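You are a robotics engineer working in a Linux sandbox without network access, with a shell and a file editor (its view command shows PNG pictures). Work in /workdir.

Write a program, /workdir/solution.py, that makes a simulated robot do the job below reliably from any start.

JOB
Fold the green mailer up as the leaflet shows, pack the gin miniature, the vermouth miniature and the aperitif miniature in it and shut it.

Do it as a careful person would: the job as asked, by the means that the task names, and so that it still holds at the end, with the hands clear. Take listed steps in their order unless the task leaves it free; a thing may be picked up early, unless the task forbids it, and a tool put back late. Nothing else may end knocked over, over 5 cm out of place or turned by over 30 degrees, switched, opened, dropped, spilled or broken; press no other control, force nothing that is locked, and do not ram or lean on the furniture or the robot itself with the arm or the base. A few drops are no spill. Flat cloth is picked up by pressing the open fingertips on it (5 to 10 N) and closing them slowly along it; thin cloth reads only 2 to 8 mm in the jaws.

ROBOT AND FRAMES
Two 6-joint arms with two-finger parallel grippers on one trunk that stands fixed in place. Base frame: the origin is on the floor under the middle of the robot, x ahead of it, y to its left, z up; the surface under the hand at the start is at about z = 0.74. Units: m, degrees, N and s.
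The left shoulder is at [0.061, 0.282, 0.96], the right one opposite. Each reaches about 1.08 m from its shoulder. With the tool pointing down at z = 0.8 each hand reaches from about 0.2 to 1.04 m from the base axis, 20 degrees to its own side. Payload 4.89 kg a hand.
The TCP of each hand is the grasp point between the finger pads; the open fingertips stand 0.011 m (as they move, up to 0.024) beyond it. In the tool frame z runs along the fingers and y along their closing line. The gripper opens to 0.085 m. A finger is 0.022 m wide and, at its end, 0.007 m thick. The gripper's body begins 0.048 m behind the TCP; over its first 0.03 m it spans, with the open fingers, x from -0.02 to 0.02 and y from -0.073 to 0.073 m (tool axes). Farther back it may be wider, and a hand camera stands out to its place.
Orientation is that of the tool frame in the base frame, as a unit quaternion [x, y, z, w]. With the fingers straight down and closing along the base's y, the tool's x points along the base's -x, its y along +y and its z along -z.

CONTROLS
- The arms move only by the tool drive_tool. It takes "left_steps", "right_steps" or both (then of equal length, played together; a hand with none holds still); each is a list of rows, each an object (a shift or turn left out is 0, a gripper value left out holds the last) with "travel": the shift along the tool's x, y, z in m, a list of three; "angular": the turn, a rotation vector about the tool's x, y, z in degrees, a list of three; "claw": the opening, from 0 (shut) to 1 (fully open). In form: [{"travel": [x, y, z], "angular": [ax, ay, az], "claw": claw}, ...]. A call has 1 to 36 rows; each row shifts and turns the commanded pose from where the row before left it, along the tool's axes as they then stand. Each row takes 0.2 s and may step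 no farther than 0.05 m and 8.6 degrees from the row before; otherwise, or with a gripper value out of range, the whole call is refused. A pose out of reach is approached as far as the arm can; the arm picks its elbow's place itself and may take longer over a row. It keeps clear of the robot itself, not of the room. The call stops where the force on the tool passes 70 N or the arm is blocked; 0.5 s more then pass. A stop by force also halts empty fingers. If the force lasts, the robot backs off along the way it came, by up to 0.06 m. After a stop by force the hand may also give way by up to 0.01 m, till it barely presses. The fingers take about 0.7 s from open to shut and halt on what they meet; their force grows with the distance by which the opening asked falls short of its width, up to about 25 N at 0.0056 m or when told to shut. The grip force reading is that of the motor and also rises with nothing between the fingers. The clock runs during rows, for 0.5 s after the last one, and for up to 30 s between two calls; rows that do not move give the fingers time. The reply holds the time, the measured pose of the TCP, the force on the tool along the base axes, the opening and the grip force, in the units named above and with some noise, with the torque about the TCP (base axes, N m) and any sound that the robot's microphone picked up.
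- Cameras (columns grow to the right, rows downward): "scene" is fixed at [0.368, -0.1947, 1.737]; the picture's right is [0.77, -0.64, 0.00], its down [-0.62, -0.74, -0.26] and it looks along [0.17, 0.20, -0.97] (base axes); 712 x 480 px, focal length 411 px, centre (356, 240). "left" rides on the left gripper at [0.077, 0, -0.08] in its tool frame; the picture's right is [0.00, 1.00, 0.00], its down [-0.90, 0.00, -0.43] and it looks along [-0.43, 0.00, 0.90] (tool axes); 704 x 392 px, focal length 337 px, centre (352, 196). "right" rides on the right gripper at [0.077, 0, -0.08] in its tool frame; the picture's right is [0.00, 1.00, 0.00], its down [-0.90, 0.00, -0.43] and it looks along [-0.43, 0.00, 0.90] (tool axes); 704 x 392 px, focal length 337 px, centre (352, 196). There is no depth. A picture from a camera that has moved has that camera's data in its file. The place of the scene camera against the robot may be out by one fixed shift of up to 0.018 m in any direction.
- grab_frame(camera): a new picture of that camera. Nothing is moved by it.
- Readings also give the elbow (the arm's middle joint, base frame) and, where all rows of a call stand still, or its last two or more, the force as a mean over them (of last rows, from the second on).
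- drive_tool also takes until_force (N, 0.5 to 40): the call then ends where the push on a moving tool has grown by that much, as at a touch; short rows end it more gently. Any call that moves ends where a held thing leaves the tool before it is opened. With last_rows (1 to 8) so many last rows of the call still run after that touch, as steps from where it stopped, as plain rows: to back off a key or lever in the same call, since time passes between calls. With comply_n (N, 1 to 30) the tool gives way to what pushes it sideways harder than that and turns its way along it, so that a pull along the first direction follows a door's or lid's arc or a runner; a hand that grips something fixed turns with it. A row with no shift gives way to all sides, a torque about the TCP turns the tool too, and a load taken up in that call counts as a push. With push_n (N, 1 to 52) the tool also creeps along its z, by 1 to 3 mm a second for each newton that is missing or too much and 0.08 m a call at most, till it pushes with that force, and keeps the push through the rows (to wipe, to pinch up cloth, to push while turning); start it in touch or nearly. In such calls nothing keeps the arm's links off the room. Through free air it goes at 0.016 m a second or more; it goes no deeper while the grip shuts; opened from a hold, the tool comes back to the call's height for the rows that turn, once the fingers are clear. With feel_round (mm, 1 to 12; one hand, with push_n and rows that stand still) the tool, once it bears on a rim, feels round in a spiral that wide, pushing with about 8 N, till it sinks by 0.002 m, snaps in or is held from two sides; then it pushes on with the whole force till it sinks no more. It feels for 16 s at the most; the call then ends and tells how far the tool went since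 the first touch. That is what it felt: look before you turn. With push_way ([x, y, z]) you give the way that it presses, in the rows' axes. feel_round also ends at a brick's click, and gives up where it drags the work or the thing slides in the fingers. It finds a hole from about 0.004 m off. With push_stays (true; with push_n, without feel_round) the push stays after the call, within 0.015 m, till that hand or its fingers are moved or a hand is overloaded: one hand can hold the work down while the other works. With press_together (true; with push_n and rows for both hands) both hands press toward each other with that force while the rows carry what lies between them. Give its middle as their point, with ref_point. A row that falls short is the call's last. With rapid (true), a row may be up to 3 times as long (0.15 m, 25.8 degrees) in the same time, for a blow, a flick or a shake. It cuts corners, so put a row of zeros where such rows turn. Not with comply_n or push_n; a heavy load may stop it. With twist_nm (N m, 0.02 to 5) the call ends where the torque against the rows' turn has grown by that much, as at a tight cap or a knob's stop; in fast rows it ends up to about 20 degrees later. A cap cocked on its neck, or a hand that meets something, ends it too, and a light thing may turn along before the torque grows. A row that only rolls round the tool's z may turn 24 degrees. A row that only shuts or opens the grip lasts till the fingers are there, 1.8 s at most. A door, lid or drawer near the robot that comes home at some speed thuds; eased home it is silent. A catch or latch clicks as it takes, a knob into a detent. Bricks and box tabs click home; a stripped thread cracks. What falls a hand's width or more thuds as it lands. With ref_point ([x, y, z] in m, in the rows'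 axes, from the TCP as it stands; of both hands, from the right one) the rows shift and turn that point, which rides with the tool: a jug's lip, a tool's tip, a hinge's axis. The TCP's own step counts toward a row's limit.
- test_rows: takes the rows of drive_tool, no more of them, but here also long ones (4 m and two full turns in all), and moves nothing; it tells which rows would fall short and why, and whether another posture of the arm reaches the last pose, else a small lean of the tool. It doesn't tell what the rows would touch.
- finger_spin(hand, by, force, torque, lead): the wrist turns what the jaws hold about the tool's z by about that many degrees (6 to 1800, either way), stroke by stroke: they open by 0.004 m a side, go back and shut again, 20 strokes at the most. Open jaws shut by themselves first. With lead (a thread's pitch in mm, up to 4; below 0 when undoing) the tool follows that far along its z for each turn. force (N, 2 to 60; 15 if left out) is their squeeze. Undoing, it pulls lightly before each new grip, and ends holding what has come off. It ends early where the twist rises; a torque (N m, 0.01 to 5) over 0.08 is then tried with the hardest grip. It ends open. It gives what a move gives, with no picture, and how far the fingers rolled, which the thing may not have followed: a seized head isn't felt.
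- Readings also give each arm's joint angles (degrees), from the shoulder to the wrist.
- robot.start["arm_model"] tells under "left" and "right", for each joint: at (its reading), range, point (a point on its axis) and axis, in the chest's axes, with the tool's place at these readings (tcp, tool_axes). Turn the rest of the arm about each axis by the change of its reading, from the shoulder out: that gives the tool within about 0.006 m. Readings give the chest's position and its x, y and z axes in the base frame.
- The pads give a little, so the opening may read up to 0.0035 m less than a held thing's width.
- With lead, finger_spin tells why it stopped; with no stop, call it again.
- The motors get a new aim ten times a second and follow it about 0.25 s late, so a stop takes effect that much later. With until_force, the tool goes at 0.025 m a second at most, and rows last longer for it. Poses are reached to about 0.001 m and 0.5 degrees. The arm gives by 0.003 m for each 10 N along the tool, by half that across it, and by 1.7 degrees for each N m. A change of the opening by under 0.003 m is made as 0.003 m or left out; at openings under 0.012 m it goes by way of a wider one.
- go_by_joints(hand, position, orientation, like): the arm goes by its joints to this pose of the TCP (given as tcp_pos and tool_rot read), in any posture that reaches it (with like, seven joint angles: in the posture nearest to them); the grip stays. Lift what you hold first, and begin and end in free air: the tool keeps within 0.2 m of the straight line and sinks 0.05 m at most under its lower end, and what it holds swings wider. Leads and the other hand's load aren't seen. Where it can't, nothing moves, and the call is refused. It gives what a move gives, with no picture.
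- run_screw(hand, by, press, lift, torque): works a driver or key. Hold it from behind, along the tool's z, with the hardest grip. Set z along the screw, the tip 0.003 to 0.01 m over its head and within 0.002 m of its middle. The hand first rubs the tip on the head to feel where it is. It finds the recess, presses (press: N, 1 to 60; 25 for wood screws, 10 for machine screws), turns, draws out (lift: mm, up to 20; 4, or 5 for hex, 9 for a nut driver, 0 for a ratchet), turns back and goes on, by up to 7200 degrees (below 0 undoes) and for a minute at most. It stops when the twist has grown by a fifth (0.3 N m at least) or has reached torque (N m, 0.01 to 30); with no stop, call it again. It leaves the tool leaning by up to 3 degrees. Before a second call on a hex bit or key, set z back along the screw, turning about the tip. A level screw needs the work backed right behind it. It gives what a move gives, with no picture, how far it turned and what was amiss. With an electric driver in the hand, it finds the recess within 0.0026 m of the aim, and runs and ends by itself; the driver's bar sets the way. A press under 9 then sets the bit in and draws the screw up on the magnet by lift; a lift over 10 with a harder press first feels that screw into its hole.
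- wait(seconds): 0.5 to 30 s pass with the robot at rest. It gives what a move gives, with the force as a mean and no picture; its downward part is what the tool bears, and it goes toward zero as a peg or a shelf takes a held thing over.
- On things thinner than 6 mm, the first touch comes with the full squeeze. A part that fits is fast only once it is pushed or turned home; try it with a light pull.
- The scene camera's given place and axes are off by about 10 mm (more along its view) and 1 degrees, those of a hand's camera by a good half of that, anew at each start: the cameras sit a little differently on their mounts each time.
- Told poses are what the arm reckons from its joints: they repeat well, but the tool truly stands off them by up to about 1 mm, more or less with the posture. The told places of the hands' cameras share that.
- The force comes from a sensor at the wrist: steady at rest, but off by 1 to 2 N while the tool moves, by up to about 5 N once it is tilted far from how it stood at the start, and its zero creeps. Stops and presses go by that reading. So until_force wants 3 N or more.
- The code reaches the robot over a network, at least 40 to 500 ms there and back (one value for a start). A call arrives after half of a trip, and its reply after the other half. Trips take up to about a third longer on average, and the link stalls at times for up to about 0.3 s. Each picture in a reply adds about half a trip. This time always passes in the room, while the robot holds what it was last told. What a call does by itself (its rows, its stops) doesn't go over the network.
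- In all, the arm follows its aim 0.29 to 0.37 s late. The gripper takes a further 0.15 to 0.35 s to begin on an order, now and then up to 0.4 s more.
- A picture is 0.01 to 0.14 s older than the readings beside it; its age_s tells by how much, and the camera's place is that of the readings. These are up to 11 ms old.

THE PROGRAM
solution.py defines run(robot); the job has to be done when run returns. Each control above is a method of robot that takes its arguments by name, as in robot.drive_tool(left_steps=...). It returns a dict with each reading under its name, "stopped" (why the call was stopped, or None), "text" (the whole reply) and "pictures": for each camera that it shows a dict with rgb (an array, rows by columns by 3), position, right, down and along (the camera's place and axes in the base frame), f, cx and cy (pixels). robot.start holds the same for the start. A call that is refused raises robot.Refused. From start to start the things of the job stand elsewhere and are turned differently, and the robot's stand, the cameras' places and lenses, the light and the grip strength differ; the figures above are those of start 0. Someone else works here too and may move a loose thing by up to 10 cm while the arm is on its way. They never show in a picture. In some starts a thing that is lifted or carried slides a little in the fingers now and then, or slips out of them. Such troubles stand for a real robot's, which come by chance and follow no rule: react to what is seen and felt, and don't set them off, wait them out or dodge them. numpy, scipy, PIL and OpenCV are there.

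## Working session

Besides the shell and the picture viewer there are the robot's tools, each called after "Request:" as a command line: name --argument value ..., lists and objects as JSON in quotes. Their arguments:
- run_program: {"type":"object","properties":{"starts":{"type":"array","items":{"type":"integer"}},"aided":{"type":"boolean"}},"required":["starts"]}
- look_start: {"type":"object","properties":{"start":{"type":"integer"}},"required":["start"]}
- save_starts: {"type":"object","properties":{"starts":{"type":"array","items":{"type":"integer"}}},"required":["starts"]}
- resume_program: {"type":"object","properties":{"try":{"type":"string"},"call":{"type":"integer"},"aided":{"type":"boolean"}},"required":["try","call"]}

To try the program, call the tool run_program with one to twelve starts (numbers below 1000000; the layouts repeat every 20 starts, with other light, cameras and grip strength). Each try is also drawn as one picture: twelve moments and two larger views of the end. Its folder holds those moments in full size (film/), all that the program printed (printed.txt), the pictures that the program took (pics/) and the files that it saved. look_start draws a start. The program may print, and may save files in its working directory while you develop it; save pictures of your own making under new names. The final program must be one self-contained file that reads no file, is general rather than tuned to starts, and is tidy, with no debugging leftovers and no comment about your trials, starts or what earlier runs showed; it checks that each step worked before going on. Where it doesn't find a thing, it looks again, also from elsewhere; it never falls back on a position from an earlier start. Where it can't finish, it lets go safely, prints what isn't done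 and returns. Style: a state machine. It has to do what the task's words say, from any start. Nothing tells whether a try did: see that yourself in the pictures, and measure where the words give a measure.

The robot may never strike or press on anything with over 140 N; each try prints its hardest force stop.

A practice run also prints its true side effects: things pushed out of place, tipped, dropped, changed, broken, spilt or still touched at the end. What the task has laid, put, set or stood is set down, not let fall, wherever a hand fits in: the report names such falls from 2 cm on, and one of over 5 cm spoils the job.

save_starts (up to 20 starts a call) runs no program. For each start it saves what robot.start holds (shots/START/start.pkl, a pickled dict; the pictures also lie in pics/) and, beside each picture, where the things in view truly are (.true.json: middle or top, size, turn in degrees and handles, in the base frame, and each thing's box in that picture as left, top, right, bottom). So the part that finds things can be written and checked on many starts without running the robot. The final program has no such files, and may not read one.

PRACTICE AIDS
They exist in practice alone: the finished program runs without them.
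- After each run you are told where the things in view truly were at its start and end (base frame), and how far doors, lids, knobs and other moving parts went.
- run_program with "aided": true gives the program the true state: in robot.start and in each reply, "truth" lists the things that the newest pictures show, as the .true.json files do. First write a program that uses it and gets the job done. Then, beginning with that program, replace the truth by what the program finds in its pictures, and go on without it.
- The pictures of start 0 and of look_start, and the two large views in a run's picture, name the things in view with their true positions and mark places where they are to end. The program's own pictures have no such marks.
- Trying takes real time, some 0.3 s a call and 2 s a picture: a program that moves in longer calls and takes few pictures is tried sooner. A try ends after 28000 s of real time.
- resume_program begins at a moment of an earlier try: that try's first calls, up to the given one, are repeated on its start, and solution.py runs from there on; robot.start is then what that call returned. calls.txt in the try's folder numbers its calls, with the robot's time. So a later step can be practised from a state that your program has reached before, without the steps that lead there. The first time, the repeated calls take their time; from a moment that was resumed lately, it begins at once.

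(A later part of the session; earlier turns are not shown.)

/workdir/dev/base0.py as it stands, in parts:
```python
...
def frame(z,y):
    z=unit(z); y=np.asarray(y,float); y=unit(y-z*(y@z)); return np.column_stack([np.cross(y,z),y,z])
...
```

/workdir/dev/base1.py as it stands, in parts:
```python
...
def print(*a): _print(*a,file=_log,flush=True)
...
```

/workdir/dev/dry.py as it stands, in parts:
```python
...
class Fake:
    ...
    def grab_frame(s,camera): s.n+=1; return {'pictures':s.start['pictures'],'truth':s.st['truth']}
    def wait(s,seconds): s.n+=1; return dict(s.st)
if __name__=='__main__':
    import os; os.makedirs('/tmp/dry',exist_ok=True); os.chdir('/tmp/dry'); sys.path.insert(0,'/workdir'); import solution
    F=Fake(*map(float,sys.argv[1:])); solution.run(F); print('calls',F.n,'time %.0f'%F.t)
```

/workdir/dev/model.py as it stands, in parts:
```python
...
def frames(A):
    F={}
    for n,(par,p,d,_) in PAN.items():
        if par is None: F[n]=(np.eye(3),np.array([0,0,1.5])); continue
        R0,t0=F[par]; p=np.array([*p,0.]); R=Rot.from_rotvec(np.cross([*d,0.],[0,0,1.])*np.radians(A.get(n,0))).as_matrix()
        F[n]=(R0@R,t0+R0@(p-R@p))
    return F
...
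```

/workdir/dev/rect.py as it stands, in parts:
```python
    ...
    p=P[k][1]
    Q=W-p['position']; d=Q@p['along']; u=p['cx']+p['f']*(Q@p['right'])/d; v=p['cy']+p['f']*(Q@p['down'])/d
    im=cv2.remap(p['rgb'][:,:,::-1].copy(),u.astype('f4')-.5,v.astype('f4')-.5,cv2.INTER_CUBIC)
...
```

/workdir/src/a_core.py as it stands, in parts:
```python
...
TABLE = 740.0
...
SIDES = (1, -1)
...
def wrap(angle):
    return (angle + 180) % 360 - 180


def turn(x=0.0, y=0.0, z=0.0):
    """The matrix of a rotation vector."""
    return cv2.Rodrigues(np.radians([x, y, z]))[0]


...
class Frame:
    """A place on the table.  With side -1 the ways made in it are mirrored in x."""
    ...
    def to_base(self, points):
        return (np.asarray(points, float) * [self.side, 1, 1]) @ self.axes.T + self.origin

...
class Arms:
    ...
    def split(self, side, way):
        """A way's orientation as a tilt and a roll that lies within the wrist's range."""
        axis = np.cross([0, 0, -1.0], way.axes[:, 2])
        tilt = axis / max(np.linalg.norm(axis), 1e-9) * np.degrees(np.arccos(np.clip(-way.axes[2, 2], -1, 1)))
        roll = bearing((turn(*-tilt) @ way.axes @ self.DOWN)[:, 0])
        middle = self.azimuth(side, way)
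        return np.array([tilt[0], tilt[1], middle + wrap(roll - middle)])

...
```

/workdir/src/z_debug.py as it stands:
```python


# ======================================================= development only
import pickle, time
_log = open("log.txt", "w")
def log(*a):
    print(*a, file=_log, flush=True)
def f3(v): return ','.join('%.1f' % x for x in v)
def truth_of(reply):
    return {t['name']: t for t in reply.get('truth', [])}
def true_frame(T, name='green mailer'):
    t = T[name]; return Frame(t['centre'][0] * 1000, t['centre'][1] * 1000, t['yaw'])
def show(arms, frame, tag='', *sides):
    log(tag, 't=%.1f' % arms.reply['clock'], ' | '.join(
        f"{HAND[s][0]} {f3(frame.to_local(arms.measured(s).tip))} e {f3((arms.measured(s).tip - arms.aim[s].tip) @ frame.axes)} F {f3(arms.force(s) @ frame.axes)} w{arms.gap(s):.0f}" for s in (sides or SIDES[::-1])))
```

```bash
cd /workdir; cat $(ls -d runs/*|tail -1)/log.txt
```

```text
[-5.4, 11.8, 0.0, 142.9, 154.8, 90.1, -37.5] [23.4, 38.4, 0.0, 95.4, 133.8, 90.1, -34.7]
press t=46.2 l -320.0,-174.5,2.6 e -0.2,0.1,4.1 F -0.4,-1.9,11.9 w0 | r 40.1,1.3,2.0 e 0.3,0.6,3.5 F 3.1,-2.3,9.1 w0
stopped in row 1 (left hand): the force on the tool passed its limit at 70 N (the readings are from after the stop); the commanded pose is now the measured one
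 t=47.3 l -326.2,-167.3,2.7 e 0.0,0.0,0.0 F -0.0,-2.3,4.5 w0 | r 41.2,-6.2,2.6 e 0.0,0.0,0.0 F -0.0,-0.2,0.2 w0
(380, 333, 45, 0, -20) left hand would fall short: row 6, 7 (row 6: the arm would meet the robot's body; short by 0.003 m and 1.0 degrees; no clear posture reaches the last pose from here; it does with the tool turned by [-14.0, 0.0, -5.0] degrees about the base axes)
(380, 333, 10, 0, 0) every row is in reach
(330, 333, 10, 0, 0) every row is in reach
(300, 300, 10, 0, 0) left hand would fall short: row 5 (row 5: the arm would meet the robot's body; short by 0.007 m and 1.0 degrees; no clear posture reaches the last pose from here; it does with the tool turned by [-11.0, 11.0, 0.0] degrees about the base axes)
(300, 200, 10, 0, 0) every row is in reach
(300, 100, 10, 0, -35) left hand would fall short: row 9 (row 9: the arm would meet the robot's body; short by 0.013 m and 2.0 degrees; no clear posture reaches the last pose from here; it does with the tool turned by [-9.0, 11.0, -6.0] degrees about the base axes)
(300, 0, 10, 0, -35) left hand would fall short: row 9 (row 9: the arm would meet the robot's body; short by 0.015 m and 2.0 degrees; no clear posture reaches the last pose from here; it does with the tool turned by [-9.0, 11.0, -6.0] degrees about the base axes)
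(250, 0, 10, 0, -40) left hand would fall short: row 9, 10 (row 9: the arm would meet the robot's body; short by 0.018 m and 2.0 degrees; no clear posture reaches the last pose from here; it does with the tool turned by [0.0, 15.0, 0.0] degrees about the base axes)
(200, 0, 10, 0, -40) left hand would fall short: row 9, 10 (row 9: the arm would meet the robot's body; short by 0.021 m and 3.0 degrees; no clear posture reaches the last pose from here; it does with the tool turned by [0.0, 30.0, 0.0] degrees about the base axes)
(243, 290, 300, 20, -10) left hand would fall short: row 7 (row 7: the arm would meet the robot's body; short by 0.038 m and 6.0 degrees; no clear posture reaches the last pose from here; it does with the tool turned by [1.0, 14.0, -5.0] degrees about the base axes)
(300, 290, 300, 20, -10) every row is in reach
(880, 0, 0, 0, 0) every row is in reach
(840, 0, 0, 0, 0) every row is in reach
(900, 200, 0, 0, 0) every row is in reach
(950, 300, 0, 0, 0) every row is in reach
dict_keys(['stopped', 'text', 'every row is in reach', 'truth', 'pictures'])
```

```bash
cd /workdir
python3 - <<'E'
import pickle,cv2,numpy as np
rows=[]
for s in (0,5,14):
    S=pickle.load(open(f'runs/039_start{s}/sets.pkl','rb')); print([x['tag'] for x in S])
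    ims=[cv2.resize(S[0]['pics']['scene']['rgb'],(500,280),interpolation=cv2.INTER_AREA)]+[cv2.resize(S[0]['pics'][c]['rgb'],(500,280),interpolation=cv2.INTER_AREA) for c in ('left','right')]
    rows.append(np.hstack(ims))
S=pickle.load(open(f'runs/039_start5/sets.pkl','rb'))
rows.append(np.hstack([cv2.resize(S[i]['pics'][c]['rgb'],(500,280),interpolation=cv2.INTER_AREA) for i,c in ((1,'left'),(2,'left'),(2,'scene'))]))
cv2.imwrite('v/a.jpg',np.vstack(rows)[:,:,::-1],[1,88])
E
```

```text
['survey', 'front', 'near', 'gin', 'gin low', 'vermouth', 'vermouth low', 'aperitif', 'aperitif low', 'before', 'after']
['survey', 'front', 'near', 'gin', 'gin low', 'vermouth', 'vermouth low', 'aperitif', 'aperitif low', 'before', 'after']
['survey', 'front', 'near', 'gin', 'gin low', 'vermouth', 'vermouth low', 'aperitif', 'aperitif low', 'before', 'after']
```

View /workdir/v/a.jpg

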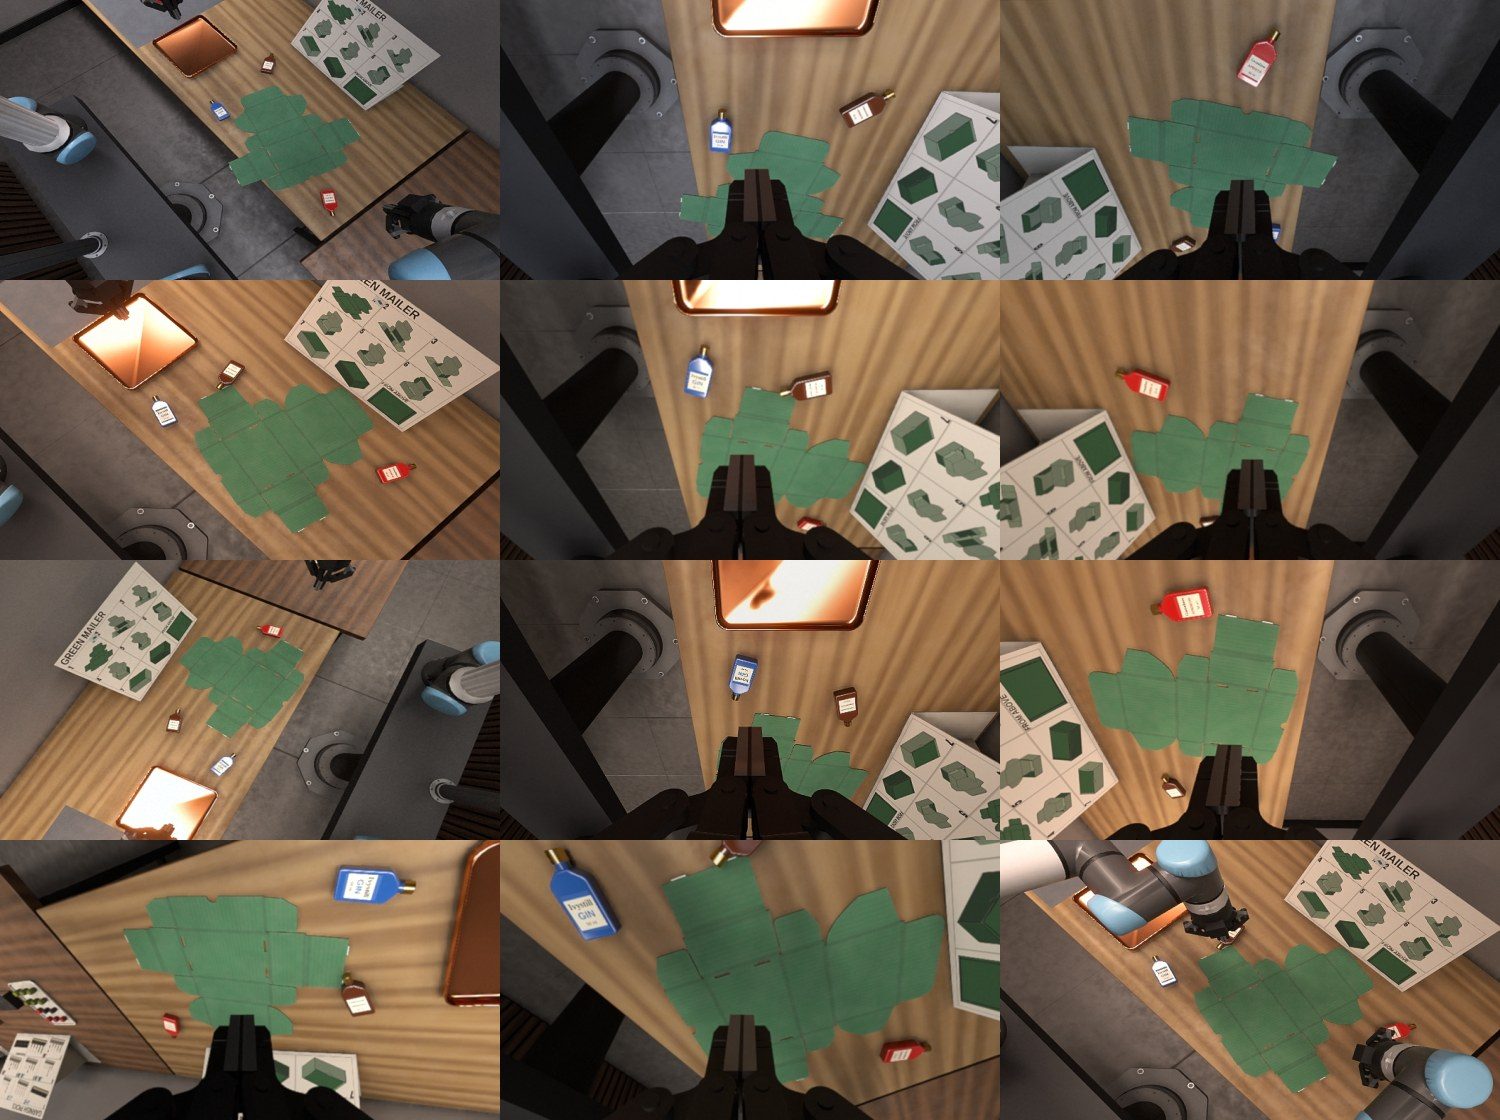

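```bash
cd /workdir; python3 - <<'E'
import pickle,cv2,numpy as np
np.set_printoptions(precision=2,suppress=True,linewidth=200)
tiles=[]
for s in (0,5,14):
    S=pickle.load(open(f'runs/039_start{s}/sets.pkl','rb'))
    for c in ('scene','left','right'):
        out=[]
        for x in S:
            if c not in x['pics']: continue
            im=cv2.GaussianBlur(x['pics'][c]['rgb'].astype(np.float32),(0,0),1)+4; L=np.log(im); u=L[...,1]-L[...,0]; v=L[...,1]-L[...,2]
            w=(u<-0.1)&(v>0.25)&(im[...,0]>60); g=(u>0.2)&(v>0.05)
            out.append('%.2f,%.2f,%3.0f'%(np.median(u[w]),np.median(v[w]),np.median(im[...,1][w])))
            if x['tag']=='survey':
                gs='card %.2f %.2f %.0f'%(np.median(u[g]),np.median(v[g]),np.median(im[...,1][g])); sp='sd %.3f %.3f'%(1.5*np.median(abs(u[w]-np.median(u[w]))),1.5*np.median(abs(v[w]-np.median(v[w]))))
                if s==5 or c=='scene':
                    U=u-np.median(u[w]); V=v-np.median(v[w])
                    tiles.append(cv2.resize(np.clip(np.dstack([128-V*250,128+U*250,128-U*250]),0,255).astype(np.uint8),(500,300),interpolation=cv2.INTER_AREA))
        print(s,c,gs,sp,'|',' '.join(out[:6]))
tiles.append(tiles[0]*0)
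cv2.imwrite('v/a.jpg',np.vstack([np.hstack(tiles[:3]),np.hstack(tiles[3:])]),[1,88])
S=pickle.load(open(f'runs/039_start5/sets.pkl','rb'))+pickle.load(open(f'runs/039_start14/sets.pkl','rb'))
ims=[cv2.resize(list(x['pics'].values())[0]['rgb'],(375,210),interpolation=cv2.INTER_AREA) for x in S if len(x['pics'])==1 and 'scene' not in x['pics']]
b=np.vstack([np.hstack(ims[k:k+4]) for k in (0,4,8)])[:,:,::-1]
cv2.imwrite('v/a.jpg',np.vstack([cv2.imread('v/a.jpg'),b]),[1,88])
E
```

```text
0 scene card 0.39 0.24 108 sd 0.022 0.031 | -0.23,0.29, 96 -0.23,0.30, 96 -0.23,0.30, 91 -0.23,0.29, 94 -0.23,0.29, 96
0 left card 0.41 0.21 123 sd 0.024 0.024 | -0.22,0.29,122 -0.21,0.28,117 -0.21,0.28,101 -0.21,0.27,106 -0.22,0.27,106 -0.21,0.27, 92
0 right card 0.43 0.21 107 sd 0.013 0.019 | -0.19,0.28, 96 -0.20,0.28,108 -0.20,0.28,112 -0.20,0.28,103 -0.19,0.28, 96 -0.19,0.28,103
5 scene card 0.28 0.36 119 sd 0.027 0.045 | -0.33,0.39,110 -0.33,0.39,114 -0.33,0.38,109 -0.33,0.39,108 -0.33,0.39,110
5 left card 0.34 0.32 131 sd 0.025 0.043 | -0.25,0.37,128 -0.26,0.36,121 -0.26,0.36, 99 -0.25,0.35,107 -0.26,0.36,103 -0.27,0.39,102
5 right card 0.31 0.34 122 sd 0.021 0.044 | -0.29,0.38,116 -0.30,0.39,107 -0.29,0.38,107 -0.31,0.39, 86 -0.31,0.40, 81 -0.30,0.38,111
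14 scene card 0.33 0.34 124 sd 0.029 0.048 | -0.27,0.37,124 -0.27,0.37,126 -0.27,0.38,121 -0.27,0.38,119 -0.27,0.37,120
14 left card 0.30 0.35 111 sd 0.032 0.044 | -0.31,0.42,115 -0.31,0.38,122 -0.30,0.38,101 -0.31,0.41,120 -0.31,0.40, 86 -0.31,0.40,104
14 right card 0.27 0.37 130 sd 0.024 0.044 | -0.33,0.41,122 -0.34,0.40,124 -0.32,0.39,130 -0.35,0.40,104 -0.34,0.41,108 -0.33,0.39,112
```

View /workdir/v/a.jpg

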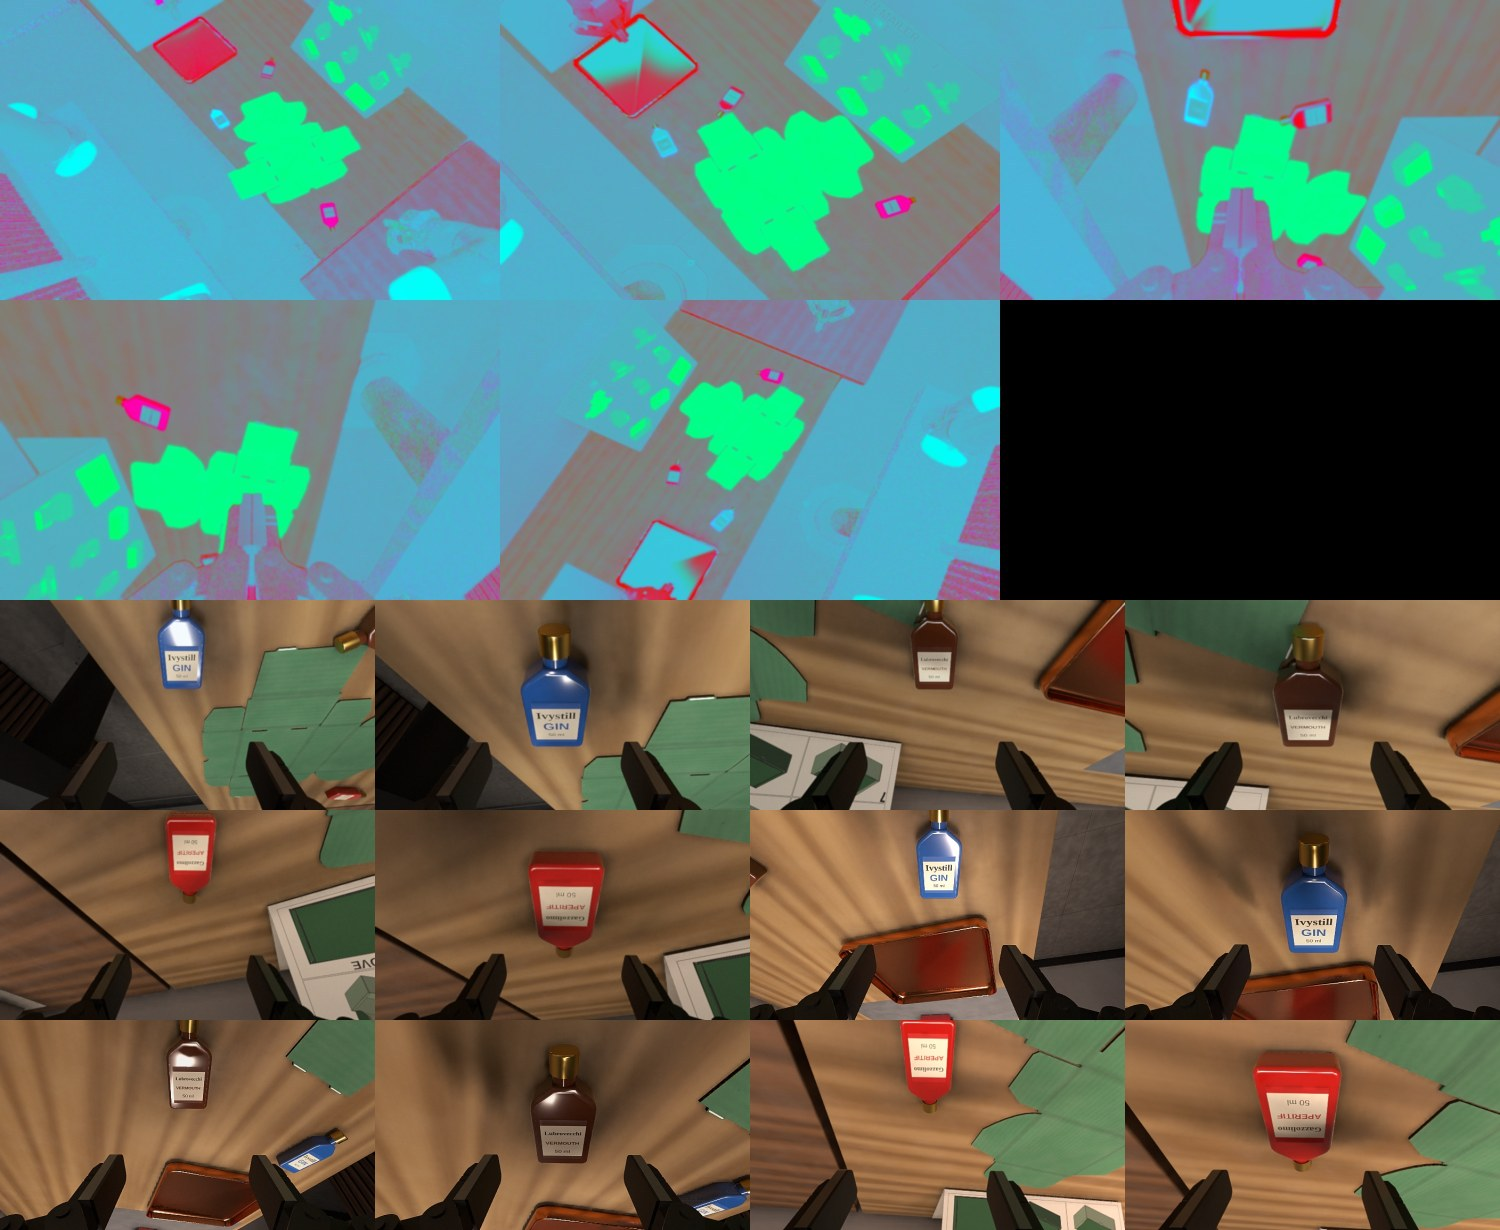

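```bash
cd /workdir; cat > src/b_card.py <<'E'


# ---------------------------------------------------------------- the mailer's shape

def oblong(x0, x1, y0, y1):
    return [(x0, y0), (x1, y0), (x1, y1), (x0, y1)]


def make_panels():
    """{name: (parent, point on its crease, direction away from the crease, outline)} of the flat blank."""
    front = [(-90, -124), (-10, -124), (-7, -117), (0, -114), (7, -117), (10, -124), (90, -124), (90, -59), (-90, -59)]
    tuck = [(76.5, 238.7), (76.5, 278), (70.6, 292), (56.5, 298)]
    ear = [(90, 62), (141, 62.5), (144.5, 66.5), (144.5, 107), (120, 120), (90, 122)]
    wing = [(82, 127), (102, 132), (117, 144), (130, 160), (137, 175), (137, 214), (125, 230), (82, 233)]
    panels = {
        "floor": (None, None, None, oblong(-93.4, 93.4, -59, 59)),
        "front": ("floor", (0, -59), (0, -1), front),
        "back": ("floor", (0, 59), (0, 1), oblong(-90, 90, 59, 124)),
        "lid": ("back", (0, 124), (0, 1), oblong(-82, 82, 124, 238.7)),
        "tuck": ("lid", (0, 238.7), (0, 1), tuck + [(-x, y) for x, y in tuck[::-1]]),
    }
    for side in SIDES:
        for name, parent, crease, outline in (
                ("front ear", "front", 90, [(x, -y) for x, y in ear]),
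                ("back ear", "back", 90, ear),
                ("wing", "lid", 82, wing),
                ("outer", "floor", 93.4, oblong(93.4, 158.4, -60.5, 60.5)),
                ("top", ("outer", side), 158.4, oblong(158.4, 165, -57, 57)),
                ("inner", ("top", side), 165, [(165, -56.5), (228.5, -54), (228.5, 54), (165, 56.5)])):
            panels[name, side] = (parent, (side * crease, 0), (side, 0), [(side * x, y) for x, y in outline])
    return panels


def rim_points(outline, spacing=7):
    """Points along an outline, each with a second one a step further along and a third a step outside."""
    corners = np.array(outline, float)
    sense = np.sign(cv2.contourArea(np.float32(corners), oriented=True))
    points = []
    for start, end in zip(corners, np.roll(corners, -1, axis=0)):
        length = np.linalg.norm(end - start)
        along = (end - start) / length
        count = max(1, round(length / spacing))
        for share in (np.arange(count) + 0.5) / count:
            point = start + share * (end - start)
            points.append([point, point + along, point + sense * np.array([along[1], -along[0]])])
    return np.array(points)


PANELS = make_panels()
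OUTLINES = {name: np.array(panel[3], float) for name, panel in PANELS.items()}
RIMS = {name: rim_points(outline) for name, outline in OUTLINES.items()}
HALF_CARD = 1.5


class Mailer:
    """Where the mailer stands and how far each crease is folded."""

    def __init__(self, frame, angles=()):
        self.frame, self.angles = frame, dict(angles)
        self.places = {"floor": (frame.axes, frame.to_base([0, 0, HALF_CARD]))}
        for name, (parent, point, way, _) in PANELS.items():
            if parent:
                axes, origin = self.places[parent]
                fold = turn(way[1] * self[name], -way[0] * self[name])
                crease = np.array([*point, 0.0])
                self.places[name] = (axes @ fold, origin + axes @ (crease - fold @ crease))

    def __getitem__(self, name):
        return self.angles.get(name, 0.0)

    def folded(self, angles):
        return Mailer(self.frame, {**self.angles, **angles})

    def on_face(self, name, points, eye):
        """Points of the flat blank, as they lie on that face of a panel which is turned to the eye."""
        axes, origin = self.places[name]
        return points @ axes[:, :2].T + origin + axes[:, 2] * np.copysign(HALF_CARD, (eye - origin) @ axes[:, 2])
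E
cat > src/c_eyes.py <<'E'


# ---------------------------------------------------------------- pictures

class View:
    """One picture, with its pixels sorted by colour against that of the table's wood."""

    def __init__(self, camera, picture, wood):
        self.camera = camera
        self.told_axes = np.array([picture[key] for key in ("right", "down", "along")], float)
        self.told_eye = 1000 * np.array(picture["position"], float)
        self.focal, self.centre = picture["f"], np.array([picture["cx"], picture["cy"]]) - 0.5
        self.correct(np.zeros(6))
        self.rgb = cv2.GaussianBlur(np.float32(picture["rgb"]), (0, 0), 0.7)
        red, green, blue = np.moveaxis(np.log(self.rgb + 4), 2, 0)
        if camera not in wood:
            woody = (green - red < -0.1) & (green - blue > 0.2) & (self.rgb[..., 0] > 60)
            wood[camera] = [np.median(tone[woody]) for tone in (green - red, green - blue)]
        self.greener = green - red - wood[camera][0]
        self.yellower = green - blue - wood[camera][1]
        self.card = (self.greener > 0.36) & (self.yellower > -0.27) & (self.rgb[..., 1] > 12)
        self.table = (abs(self.greener) < 0.13) & (abs(self.yellower) < 0.18) & (self.rgb[..., 0] > 25)
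        self.vote = np.float32(self.card) - np.float32(self.table)

    def correct(self, error):
        """Allow for the camera's mounting error: a shift and a turn in its own axes."""
        self.eye = self.told_eye + error[:3] @ self.told_axes
        self.axes = turn(*error[3:]) @ self.told_axes

    def project(self, points):
        local = (points - self.eye) @ self.axes.T
        return self.focal * local[..., :2] / np.maximum(local[..., 2:], 20) + self.centre

    @staticmethod
    def sample(image, pixels, outside=0.0):
        """The image's values at an array (rows, columns, 2) of pixel places."""
        pixels = np.float32(np.clip(pixels, -1e4, 1e4))
        return cv2.remap(np.float32(image), pixels, None, cv2.INTER_LINEAR, borderValue=outside)

    def silhouette(self, mailer):
        mask = np.zeros(self.card.shape, np.uint8)
        for name, outline in OUTLINES.items():
            corners = np.clip(self.project(mailer.on_face(name, outline, self.eye)), -3000, 3000)
            cv2.fillPoly(mask, [np.int32(np.round(8 * corners))], 1, shift=3)
        return mask

    def agreement(self, mailer):
        """The card-coloured less the table-coloured area (in mm2) that this mailer would cover."""
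        mask = self.silhouette(mailer)
        scale = np.linalg.norm(self.eye - mailer.frame.origin) / self.focal
        return cv2.mean(self.vote, mask)[0] * cv2.countNonZero(mask) * scale ** 2

    def edges(self, mailer, reach):
        """Where the card's outline is seen against the table, within reach (pixels) of this mailer's.

        Gives {panel: (points of the blank, normals in the picture, pixels found)}.
        """
        mask = self.silhouette(mailer)
        offsets = np.arange(-reach - 3, reach + 3.1, 0.5)
        found = {}
        for name, rim in RIMS.items():
            pixel, along, outside = np.moveaxis(self.project(mailer.on_face(name, rim, self.eye)), 1, 0)
            normal = (along - pixel)[:, ::-1] * [1, -1]
            length = np.linalg.norm(normal, axis=1, keepdims=True) + 1e-9
            width = np.sum(normal / length * (outside - pixel), axis=1, keepdims=True)
            normal *= np.sign(width) / length
            free = self.sample(mask, pixel[:, None] + normal[:, None] * [[2.5], [5]], 1.0).max(axis=1) == 0
            keep = np.flatnonzero(free & (abs(width[:, 0]) > 0.15 * length[:, 0]))
            if not len(keep):
                continue
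            line = pixel[keep, None] + normal[keep, None] * offsets[:, None]
            colour = self.sample(self.rgb, line)
            tone, card, table = colour[..., 1] - colour[..., 0], *(self.sample(m, line) for m in (self.card, self.table))
            slope = tone[:, 4:-8] - tone[:, 8:-4]
            valid = (card[:, 1:-11] > 0.5) & (np.maximum(table[:, 10:-2], table[:, 12:]) > 0.5)
            best = np.argmax(np.where(valid, slope, 0) / (1 + (offsets[6:-6] / reach) ** 2), axis=1)
            rows = np.flatnonzero(valid[np.arange(len(keep)), best])
            near = best[rows, None] + np.arange(3, 9)
            drop = np.maximum(tone[rows[:, None], near] - tone[rows[:, None], near + 1], 0) + 1e-6
            offset = np.sum(drop * (offsets[near] + 0.25), axis=1) / drop.sum(axis=1)
            keep = keep[rows]
            found[name] = (rim[keep, 0], normal[keep], pixel[keep] + normal[keep] * offset[:, None])
        return found

    def misfit(self, mailer, edges):
        parts = [np.sum((self.project(mailer.on_face(name, points, self.eye)) - pixels) * normals, axis=1)
                 for name, (points, normals, pixels) in edges.items()]
        return np.concatenate(parts + [np.zeros(0)])


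def fit_outlines(arrange, start, spread, reaches):
    """The parameters near start that lay the model on the outlines seen, and the share that fits.

    arrange(parameters) gives the pairs of view and mailer; spread is each parameter's uncertainty.
    """
    start, spread = np.array(start, float), np.array(spread, float)
    guess, error = start.copy(), np.zeros(0)
    for reach in reaches:
        edges = [view.edges(mailer, reach) for view, mailer in arrange(guess)]

        def misfit(parameters):
            return np.concatenate([view.misfit(mailer, marks)
                                   for (view, mailer), marks in zip(arrange(parameters), edges)])

        before = misfit(guess)
        slopes = np.array([misfit(guess + 0.01 * unit) - before for unit in np.eye(len(guess))]).T / 0.01
        step = np.zeros(len(guess))
        for scale in reach / np.array([1.5, 3, 4, 5, 5]):
            weight = 0.3 / (1 + ((before + slopes @ step) / scale) ** 2) ** 2
            step = -np.linalg.solve((slopes.T * weight) @ slopes + np.diag(spread ** -2),
                                    (slopes.T * weight) @ before + (guess - start) / spread ** 2)
        guess, error = guess + step, before + slopes @ step
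    return guess, np.sum(abs(error) < 1.5) / max(len(error), 80)


CELL = 4.0
GRID = np.stack(np.meshgrid(np.arange(100, 1200, CELL), np.arange(-700, 750, CELL), indexing="ij"), axis=-1)


def from_above(view, image, height=0.0):
    """An image of the view, laid on the grid at this height over the table."""
    points = np.dstack([GRID, np.full(GRID.shape[:2], TABLE + height)])
    return view.sample(image, view.project(points))


def paint(polygons, corner=GRID[0, 0], shape=GRID.shape[:2]):
    """A map of the grid, or of a part that starts at corner, that is 1 inside these polygons."""
    mask = np.zeros(shape, np.uint8)
    for polygon in polygons:
        cells = (np.asarray(polygon)[:, :2] - corner) / CELL
        cv2.fillPoly(mask, [np.int32(np.round(8 * cells[:, ::-1]))], 1, shift=3)
    return mask


def best_place(scores, stamp):
    """The highest sum of scores under a square stamp, and where the stamp's middle then lies."""
    half = len(stamp) // 2
    padded = cv2.copyMakeBorder(scores, half, half, half, half, cv2.BORDER_CONSTANT)
    sums = cv2.matchTemplate(padded, np.float32(stamp), cv2.TM_CCORR)
    cell = np.unravel_index(np.argmax(sums), sums.shape)
    return sums[cell], GRID[cell]


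class Eyes:
    """Takes pictures and finds the mailer in them."""

    def __init__(self, robot):
        self.robot = robot
        self.wood = {}
        self.errors = {camera: np.zeros(6) for camera in ("scene", "left", "right")}

    def look(self, *cameras):
        views = []
        for camera in cameras or self.errors:
            view = View(camera, self.robot.grab_frame(camera=camera)["pictures"][camera], self.wood)
            view.correct(self.errors[camera])
            views.append(view)
        return views

    @staticmethod
    def search(views, mailer, yaws):
        """The best coarse place on the whole table for a mailer folded like this one."""
        scores = np.clip(sum(from_above(view, view.vote) for view in views), -1, 1)
        eye, best = views[0].eye, (-np.inf,)
        for yaw in yaws:
            trial = Mailer(Frame(*mailer.frame.xy, yaw), mailer.angles)
            faces = [trial.on_face(name, outline, eye) for name, outline in OUTLINES.items()]
            shadows = [eye + (face - eye) * (eye[2] - TABLE) / (eye[2] - face[:, 2:]) for face in faces]
            score, place = best_place(scores, paint(shadows, mailer.frame.xy - 85 * CELL, (171, 171)))
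            best = max(best, (score, *place, yaw))
        return Mailer(Frame(*best[1:]), mailer.angles)

    def calibrate(self, shots, frames):
        """Find the cameras' mounting errors from sets of views of the flat blank, lying near frames."""
        def arrange(parameters):
            for views, place in zip(shots, parameters[18:].reshape(-1, 3)):
                mailer = Mailer(Frame(*place))
                for view in views:
                    view.correct(parameters[:18].reshape(3, 6)[list(self.errors).index(view.camera)])
                    yield view, mailer

        start = [*np.concatenate(list(self.errors.values())), *np.ravel([[*f.xy, f.yaw] for f in frames])]
        spread = [14] * 3 + [1] * 3 + ([5] * 3 + [0.6] * 3) * 2 + [50, 50, 10] * len(shots)
        fitted, share = fit_outlines(arrange, start, spread, (20, 20, 14, 10, 6, 4, 3, 3))
        self.errors = dict(zip(self.errors, fitted[:18].reshape(3, 6)))
        return [mailer for _, mailer in arrange(fitted)][-1], share

    @staticmethod
    def refine(views, mailer, spreads, reaches=(12, 8, 5, 3, 3)):
        """Fit the mailer's place, and the angles named in spreads, to its outline in the views."""
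        def build(parameters):
            return Mailer(Frame(*parameters[:3]), {**mailer.angles, **dict(zip(spreads, parameters[3:]))})

        start = [*mailer.frame.xy, mailer.frame.yaw, *(mailer[name] for name in spreads)]
        fitted, share = fit_outlines(lambda parameters: zip(views, [build(parameters)] * len(views)),
                                     start, [30, 30, 10, *spreads.values()], reaches)
        return build(fitted), share
E
cat > dev/vt1.py <<'E'
import sys,pickle,time,numpy as np,os
os.makedirs('/tmp/dry',exist_ok=True); os.chdir('/tmp/dry')
exec(''.join(open('/workdir/src/'+f).read() for f in ('a_core.py','b_card.py','c_eyes.py','z_debug.py')))
np.set_printoptions(precision=2,suppress=True,linewidth=200)
def overlay(view,mailer,reach=4):
    im=np.clip(view.rgb[:,:,::-1]*1.3,0,255).astype(np.uint8).copy()
    for n,o in OUTLINES.items(): cv2.polylines(im,[np.int32(np.round(8*np.clip(view.project(mailer.on_face(n,o,view.eye)),-3000,3000)))],True,(255,255,0),1,cv2.LINE_AA,3)
    for n,(p,nn,px) in view.edges(mailer,reach).items():
        for q in px: cv2.circle(im,(int(round(q[0])),int(round(q[1]))),1,(0,0,255),-1)
    return im
if __name__=='__main__':
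  for s in (0,5,14):
    S=pickle.load(open(f'/workdir/runs/039_start{s}/sets.pkl','rb')); E=Eyes(None)
    shots=[[View(c,p,E.wood) for c,p in x['pics'].items()] for x in S[:3]]
    T=true_frame(S[0]['truth']); t=time.time()
    m=E.search(shots[0][:1],Mailer(Frame(600,0,0)),range(-180,180,4)); t1=time.time()
    print(s,'coarse',m.frame.xy-T.xy,wrap(m.frame.yaw-T.yaw),'%.1fs'%(t1-t))
    for sub in ((0,1,2),(0,1),(0,2)):
        E.errors={c:np.zeros(6) for c in E.errors}; t1=time.time()
        m2,share=E.calibrate([shots[i] for i in sub],[m.frame]*len(sub))
        print('  cal',sub,m2.frame.xy-T.xy,'%.2f'%wrap(m2.frame.yaw-T.yaw),'share %.2f %.1fs'%(share,time.time()-t1),*E.errors.values())
    E.errors={c:np.zeros(6) for c in E.errors}; m2,share=E.calibrate(shots,[m.frame]*3)
    print('  rms',np.array([np.sqrt(np.mean(v.misfit(m2,v.edges(m2,3))**2)) for vs in shots for v in vs]))
    V=[View(c,p,E.wood) for c,p in S[-1]['pics'].items()]; T=true_frame(S[-1]['truth'])
    for v in V: v.correct(E.errors[v.camera])
    m=E.search(V,m2,range(-180,180,4))
    for vs in ([V[0]],[V[1]],[V[2]],V):
        m3,share=E.refine(vs,m,{}); print('  after',[v.camera for v in vs],m3.frame.xy-T.xy,'%.2f'%wrap(m3.frame.yaw-T.yaw),'%.2f'%share)
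    if s==5: cv2.imwrite('/workdir/v/a.jpg',np.vstack([cv2.resize(overlay(v,m2),None,fx=2,fy=2,interpolation=cv2.INTER_CUBIC) for v in (shots[2][1],shots[2][2])]),[1,88])
E
python3 dev/vt1.py
```

```text
0 coarse [18. -4.] -2.0 0.2s
  cal (0, 1, 2) [ 0.68 -1.09] 0.18 share 0.95 1.0s [ 1.29  3.1  23.31  0.44  0.88  0.26] [-2.65  3.75  5.2  -0.53 -0.39 -0.34] [ 3.58 -3.21  0.32 -0.13  0.08 -0.26]
  cal (0, 1) [ 0.02 -1.39] 0.23 share 0.95 0.6s [ 0.48  3.05 23.01  0.46  0.83  0.29] [-2.66  4.1   5.39 -0.55 -0.37 -0.29] [ 1.84 -3.15  0.3  -0.15 -0.07 -0.27]
  cal (0, 2) [1.38 0.3 ] 0.32 share 0.95 0.6s [ 0.48  2.2  23.6   0.43  0.85  0.41] [-2.81  2.2   4.09 -0.47 -0.39 -0.21] [ 1.87 -2.96  0.93 -0.08  0.   -0.11]
  rms [0.72 0.74 0.56 0.7  0.68 0.64 0.72 0.67 0.76]
  after ['scene'] [-0.14 -1.91] 0.19 0.94
  after ['left'] [-0.57 -2.08] 0.12 0.97
  after ['right'] [-0.67 -2.19] 0.10 0.97
  after ['scene', 'left', 'right'] [-0.43 -2.11] 0.14 0.96
5 coarse [-10.   4.] -2.0 0.2s
  cal (0, 1, 2) [ 0.05 -1.48] 0.07 share 0.96 0.9s [ 4.29 -2.56 11.86 -0.06 -0.3   0.68] [ 3.79  1.71  5.92  0.1  -0.46 -0.03] [-0.15 -3.23 -6.45 -0.06  0.37  0.62]
  cal (0, 1) [ 0.47 -1.01] 0.15 share 0.96 0.6s [ 4.75 -2.39 11.82 -0.07 -0.27  0.75] [ 1.32  1.79  5.92  0.1  -0.67 -0.01] [-0.27 -3.56 -6.77 -0.04  0.38  0.66]
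  cal (0, 2) [-0.92 -0.1 ] 0.02 share 0.97 0.6s [ 3.47 -2.16 11.83 -0.08 -0.26  0.64] [ 2.52  1.3   4.99  0.05 -0.46 -0.03] [-1.19 -1.75 -5.81 -0.05  0.2   0.52]
  rms [0.63 0.68 0.59 0.64 0.76 0.62 0.64 0.67 0.51]
  after ['scene'] [ 0.31 -1.16] 0.37 0.97
  after ['left'] [ 0.43 -1.14] 0.35 0.94
  after ['right'] [ 0.07 -2.07] 0.35 0.96
  after ['scene', 'left', 'right'] [ 0.27 -1.36] 0.34 0.96
14 coarse [ 0. 10.] -1.0 0.2s
  cal (0, 1, 2) [1.57 1.17] -0.24 share 0.96 0.9s [-1.22 -1.47  1.7  -0.34 -0.21 -0.24] [ 0.51  3.27  0.8  -0.52  0.14  0.16] [ 7.22 -3.68  7.54  0.03 -0.55  0.54]
  cal (0, 1) [1.23 0.83] -0.12 share 0.95 0.6s [-1.03 -2.77  1.37 -0.27 -0.19 -0.21] [ 1.2   2.55  1.96 -0.42  0.16  0.19] [ 7.33 -2.03  7.44 -0.1  -0.51  0.56]
  cal (0, 2) [0.75 1.55] -0.22 share 0.96 0.6s [-0.43 -1.42  1.41 -0.3  -0.19 -0.21] [ 0.33  3.25  0.05 -0.51  0.26  0.31] [ 6.45 -2.9   7.25  0.01 -0.73  0.51]
  rms [0.63 0.54 0.62 0.65 0.76 0.77 0.7  0.77 0.64]
  after ['scene'] [1.48 0.39] 0.04 0.95
  after ['left'] [2.12 0.69] 0.00 0.96
  after ['right'] [2.21 0.16] -0.03 0.95
  after ['scene', 'left', 'right'] [2.   0.41] 0.00 0.95
```

```bash
cd /workdir; cat > dev/vt2.py <<'E'
exec(open('/workdir/dev/vt1.py').read().split("if __name__")[0])
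acc=None
xs=np.arange(-250,250,.4); ys=np.arange(-140,315,.4); X,Y=np.meshgrid(xs,ys); num=0; den=0
for s in (0,5,14):
    S=pickle.load(open(f'/workdir/runs/039_start{s}/sets.pkl','rb')); E=Eyes(None)
    shots=[[View(c,p,E.wood) for c,p in x['pics'].items()] for x in S[:3]]
    m,_=E.calibrate(shots,[true_frame(S[0]['truth'])]*3)
    for vs in shots:
        for v in vs[1:]:
            px=v.project(m.frame.to_base(np.dstack([X,Y,X*0+3])))
            g=v.sample(v.rgb[...,1]-v.rgb[...,0],px); ok=v.sample(cv2.erode(cv2.dilate(np.uint8(v.card|v.table),np.ones((7,7))),np.ones((13,13))),px)>.9
            w=ok*(300/np.linalg.norm(m.frame.to_base(np.dstack([X,Y,X*0]))-v.eye,axis=2))**4
            num=num+w*g; den=den+w
G=num/(den+1e-9); G=(G+G[:,::-1])/2 if False else G
mid=(np.median(G[abs(X)+abs(Y)<40])+np.median(G[(abs(X)>180)&(Y>150)&(den>0)]))/2
c=max(cv2.findContours(np.uint8(G>mid),cv2.RETR_EXTERNAL,cv2.CHAIN_APPROX_NONE)[0],key=len)
P=cv2.approxPolyDP(c,1.6,True)[:,0]; P=np.c_[xs[P[:,0]],ys[P[:,1]]]
print(' '.join('(%.1f,%.1f)'%tuple(p) for p in P))
im=cv2.cvtColor(np.uint8(np.clip(128+(G-mid)*2.5,0,255)),cv2.COLOR_GRAY2BGR)
for o in OUTLINES.values(): cv2.polylines(im,[np.int32(np.round(8*(o-[xs[0],ys[0]])/.4))],True,(0,0,255),1,cv2.LINE_AA,3)
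cv2.imwrite('/workdir/v/a.jpg',im[::-1],[1,85])
E
python3 dev/vt2.py
```

```text
(-120.8,-119.6) (-141.2,-108.4) (-144.4,-105.6) (-145.2,-68.4) (-143.2,-63.6) (-144.4,-61.2) (-156.4,-60.4) (-160.8,-56.8) (-165.2,-56.0) (-223.6,-53.6) (-227.2,-52.0) (-227.6,-44.8) (-229.6,-40.4) (-229.6,-21.6) (-227.6,-17.2) (-227.2,19.2) (-229.2,21.6) (-229.2,40.8) (-227.6,43.6) (-227.2,51.2) (-226.0,52.8) (-220.0,53.6) (-160.8,56.4) (-157.2,60.0) (-143.2,61.2) (-142.4,63.2) (-144.8,68.4) (-144.8,102.8) (-144.0,105.6) (-139.2,109.2) (-120.0,119.6) (-94.4,121.6) (-88.0,125.6) (-88.4,126.8) (-101.6,132.8) (-111.2,140.0) (-123.6,153.6) (-136.4,172.4) (-138.0,176.8) (-138.0,209.2) (-136.8,212.4) (-134.0,214.0) (-86.4,230.8) (-83.2,233.2) (-82.4,237.6) (-77.6,241.2) (-77.2,277.2) (-74.4,286.0) (-69.2,292.4) (-64.4,295.6) (-56.4,297.6) (47.6,298.0) (56.0,297.6) (62.4,296.0) (69.6,291.6) (75.2,283.6) (77.6,269.6) (77.2,242.8) (77.6,241.2) (82.0,238.0) (83.6,232.4) (86.8,230.4) (133.2,214.0) (137.2,211.2) (137.6,176.0) (135.6,171.6) (123.6,154.0) (111.6,140.8) (101.6,133.2) (88.4,127.2) (87.6,126.0) (94.0,121.6) (120.0,119.6) (142.0,107.6) (144.0,105.6) (144.4,66.8) (142.4,63.2) (143.6,61.2) (156.4,60.4) (162.0,56.0) (215.2,54.0) (226.8,52.4) (227.6,44.8) (229.2,40.8) (229.2,21.2) (227.6,17.2) (227.6,-16.4) (229.6,-22.0) (229.6,-40.0) (227.6,-45.6) (227.6,-51.2) (226.0,-53.2) (163.6,-56.0) (160.0,-57.2) (156.4,-60.4) (144.0,-61.2) (142.8,-63.6) (144.8,-68.0) (144.4,-104.8) (140.8,-108.4) (126.0,-116.8) (117.2,-120.4) (94.8,-121.6) (87.2,-124.0) (18.8,-124.4) (11.2,-123.2) (6.8,-116.4) (0.4,-113.6) (-5.6,-115.2) (-8.8,-118.4) (-10.8,-122.4) (-13.6,-124.0) (-84.8,-124.4) (-88.8,-124.0) (-93.6,-122.0)
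```

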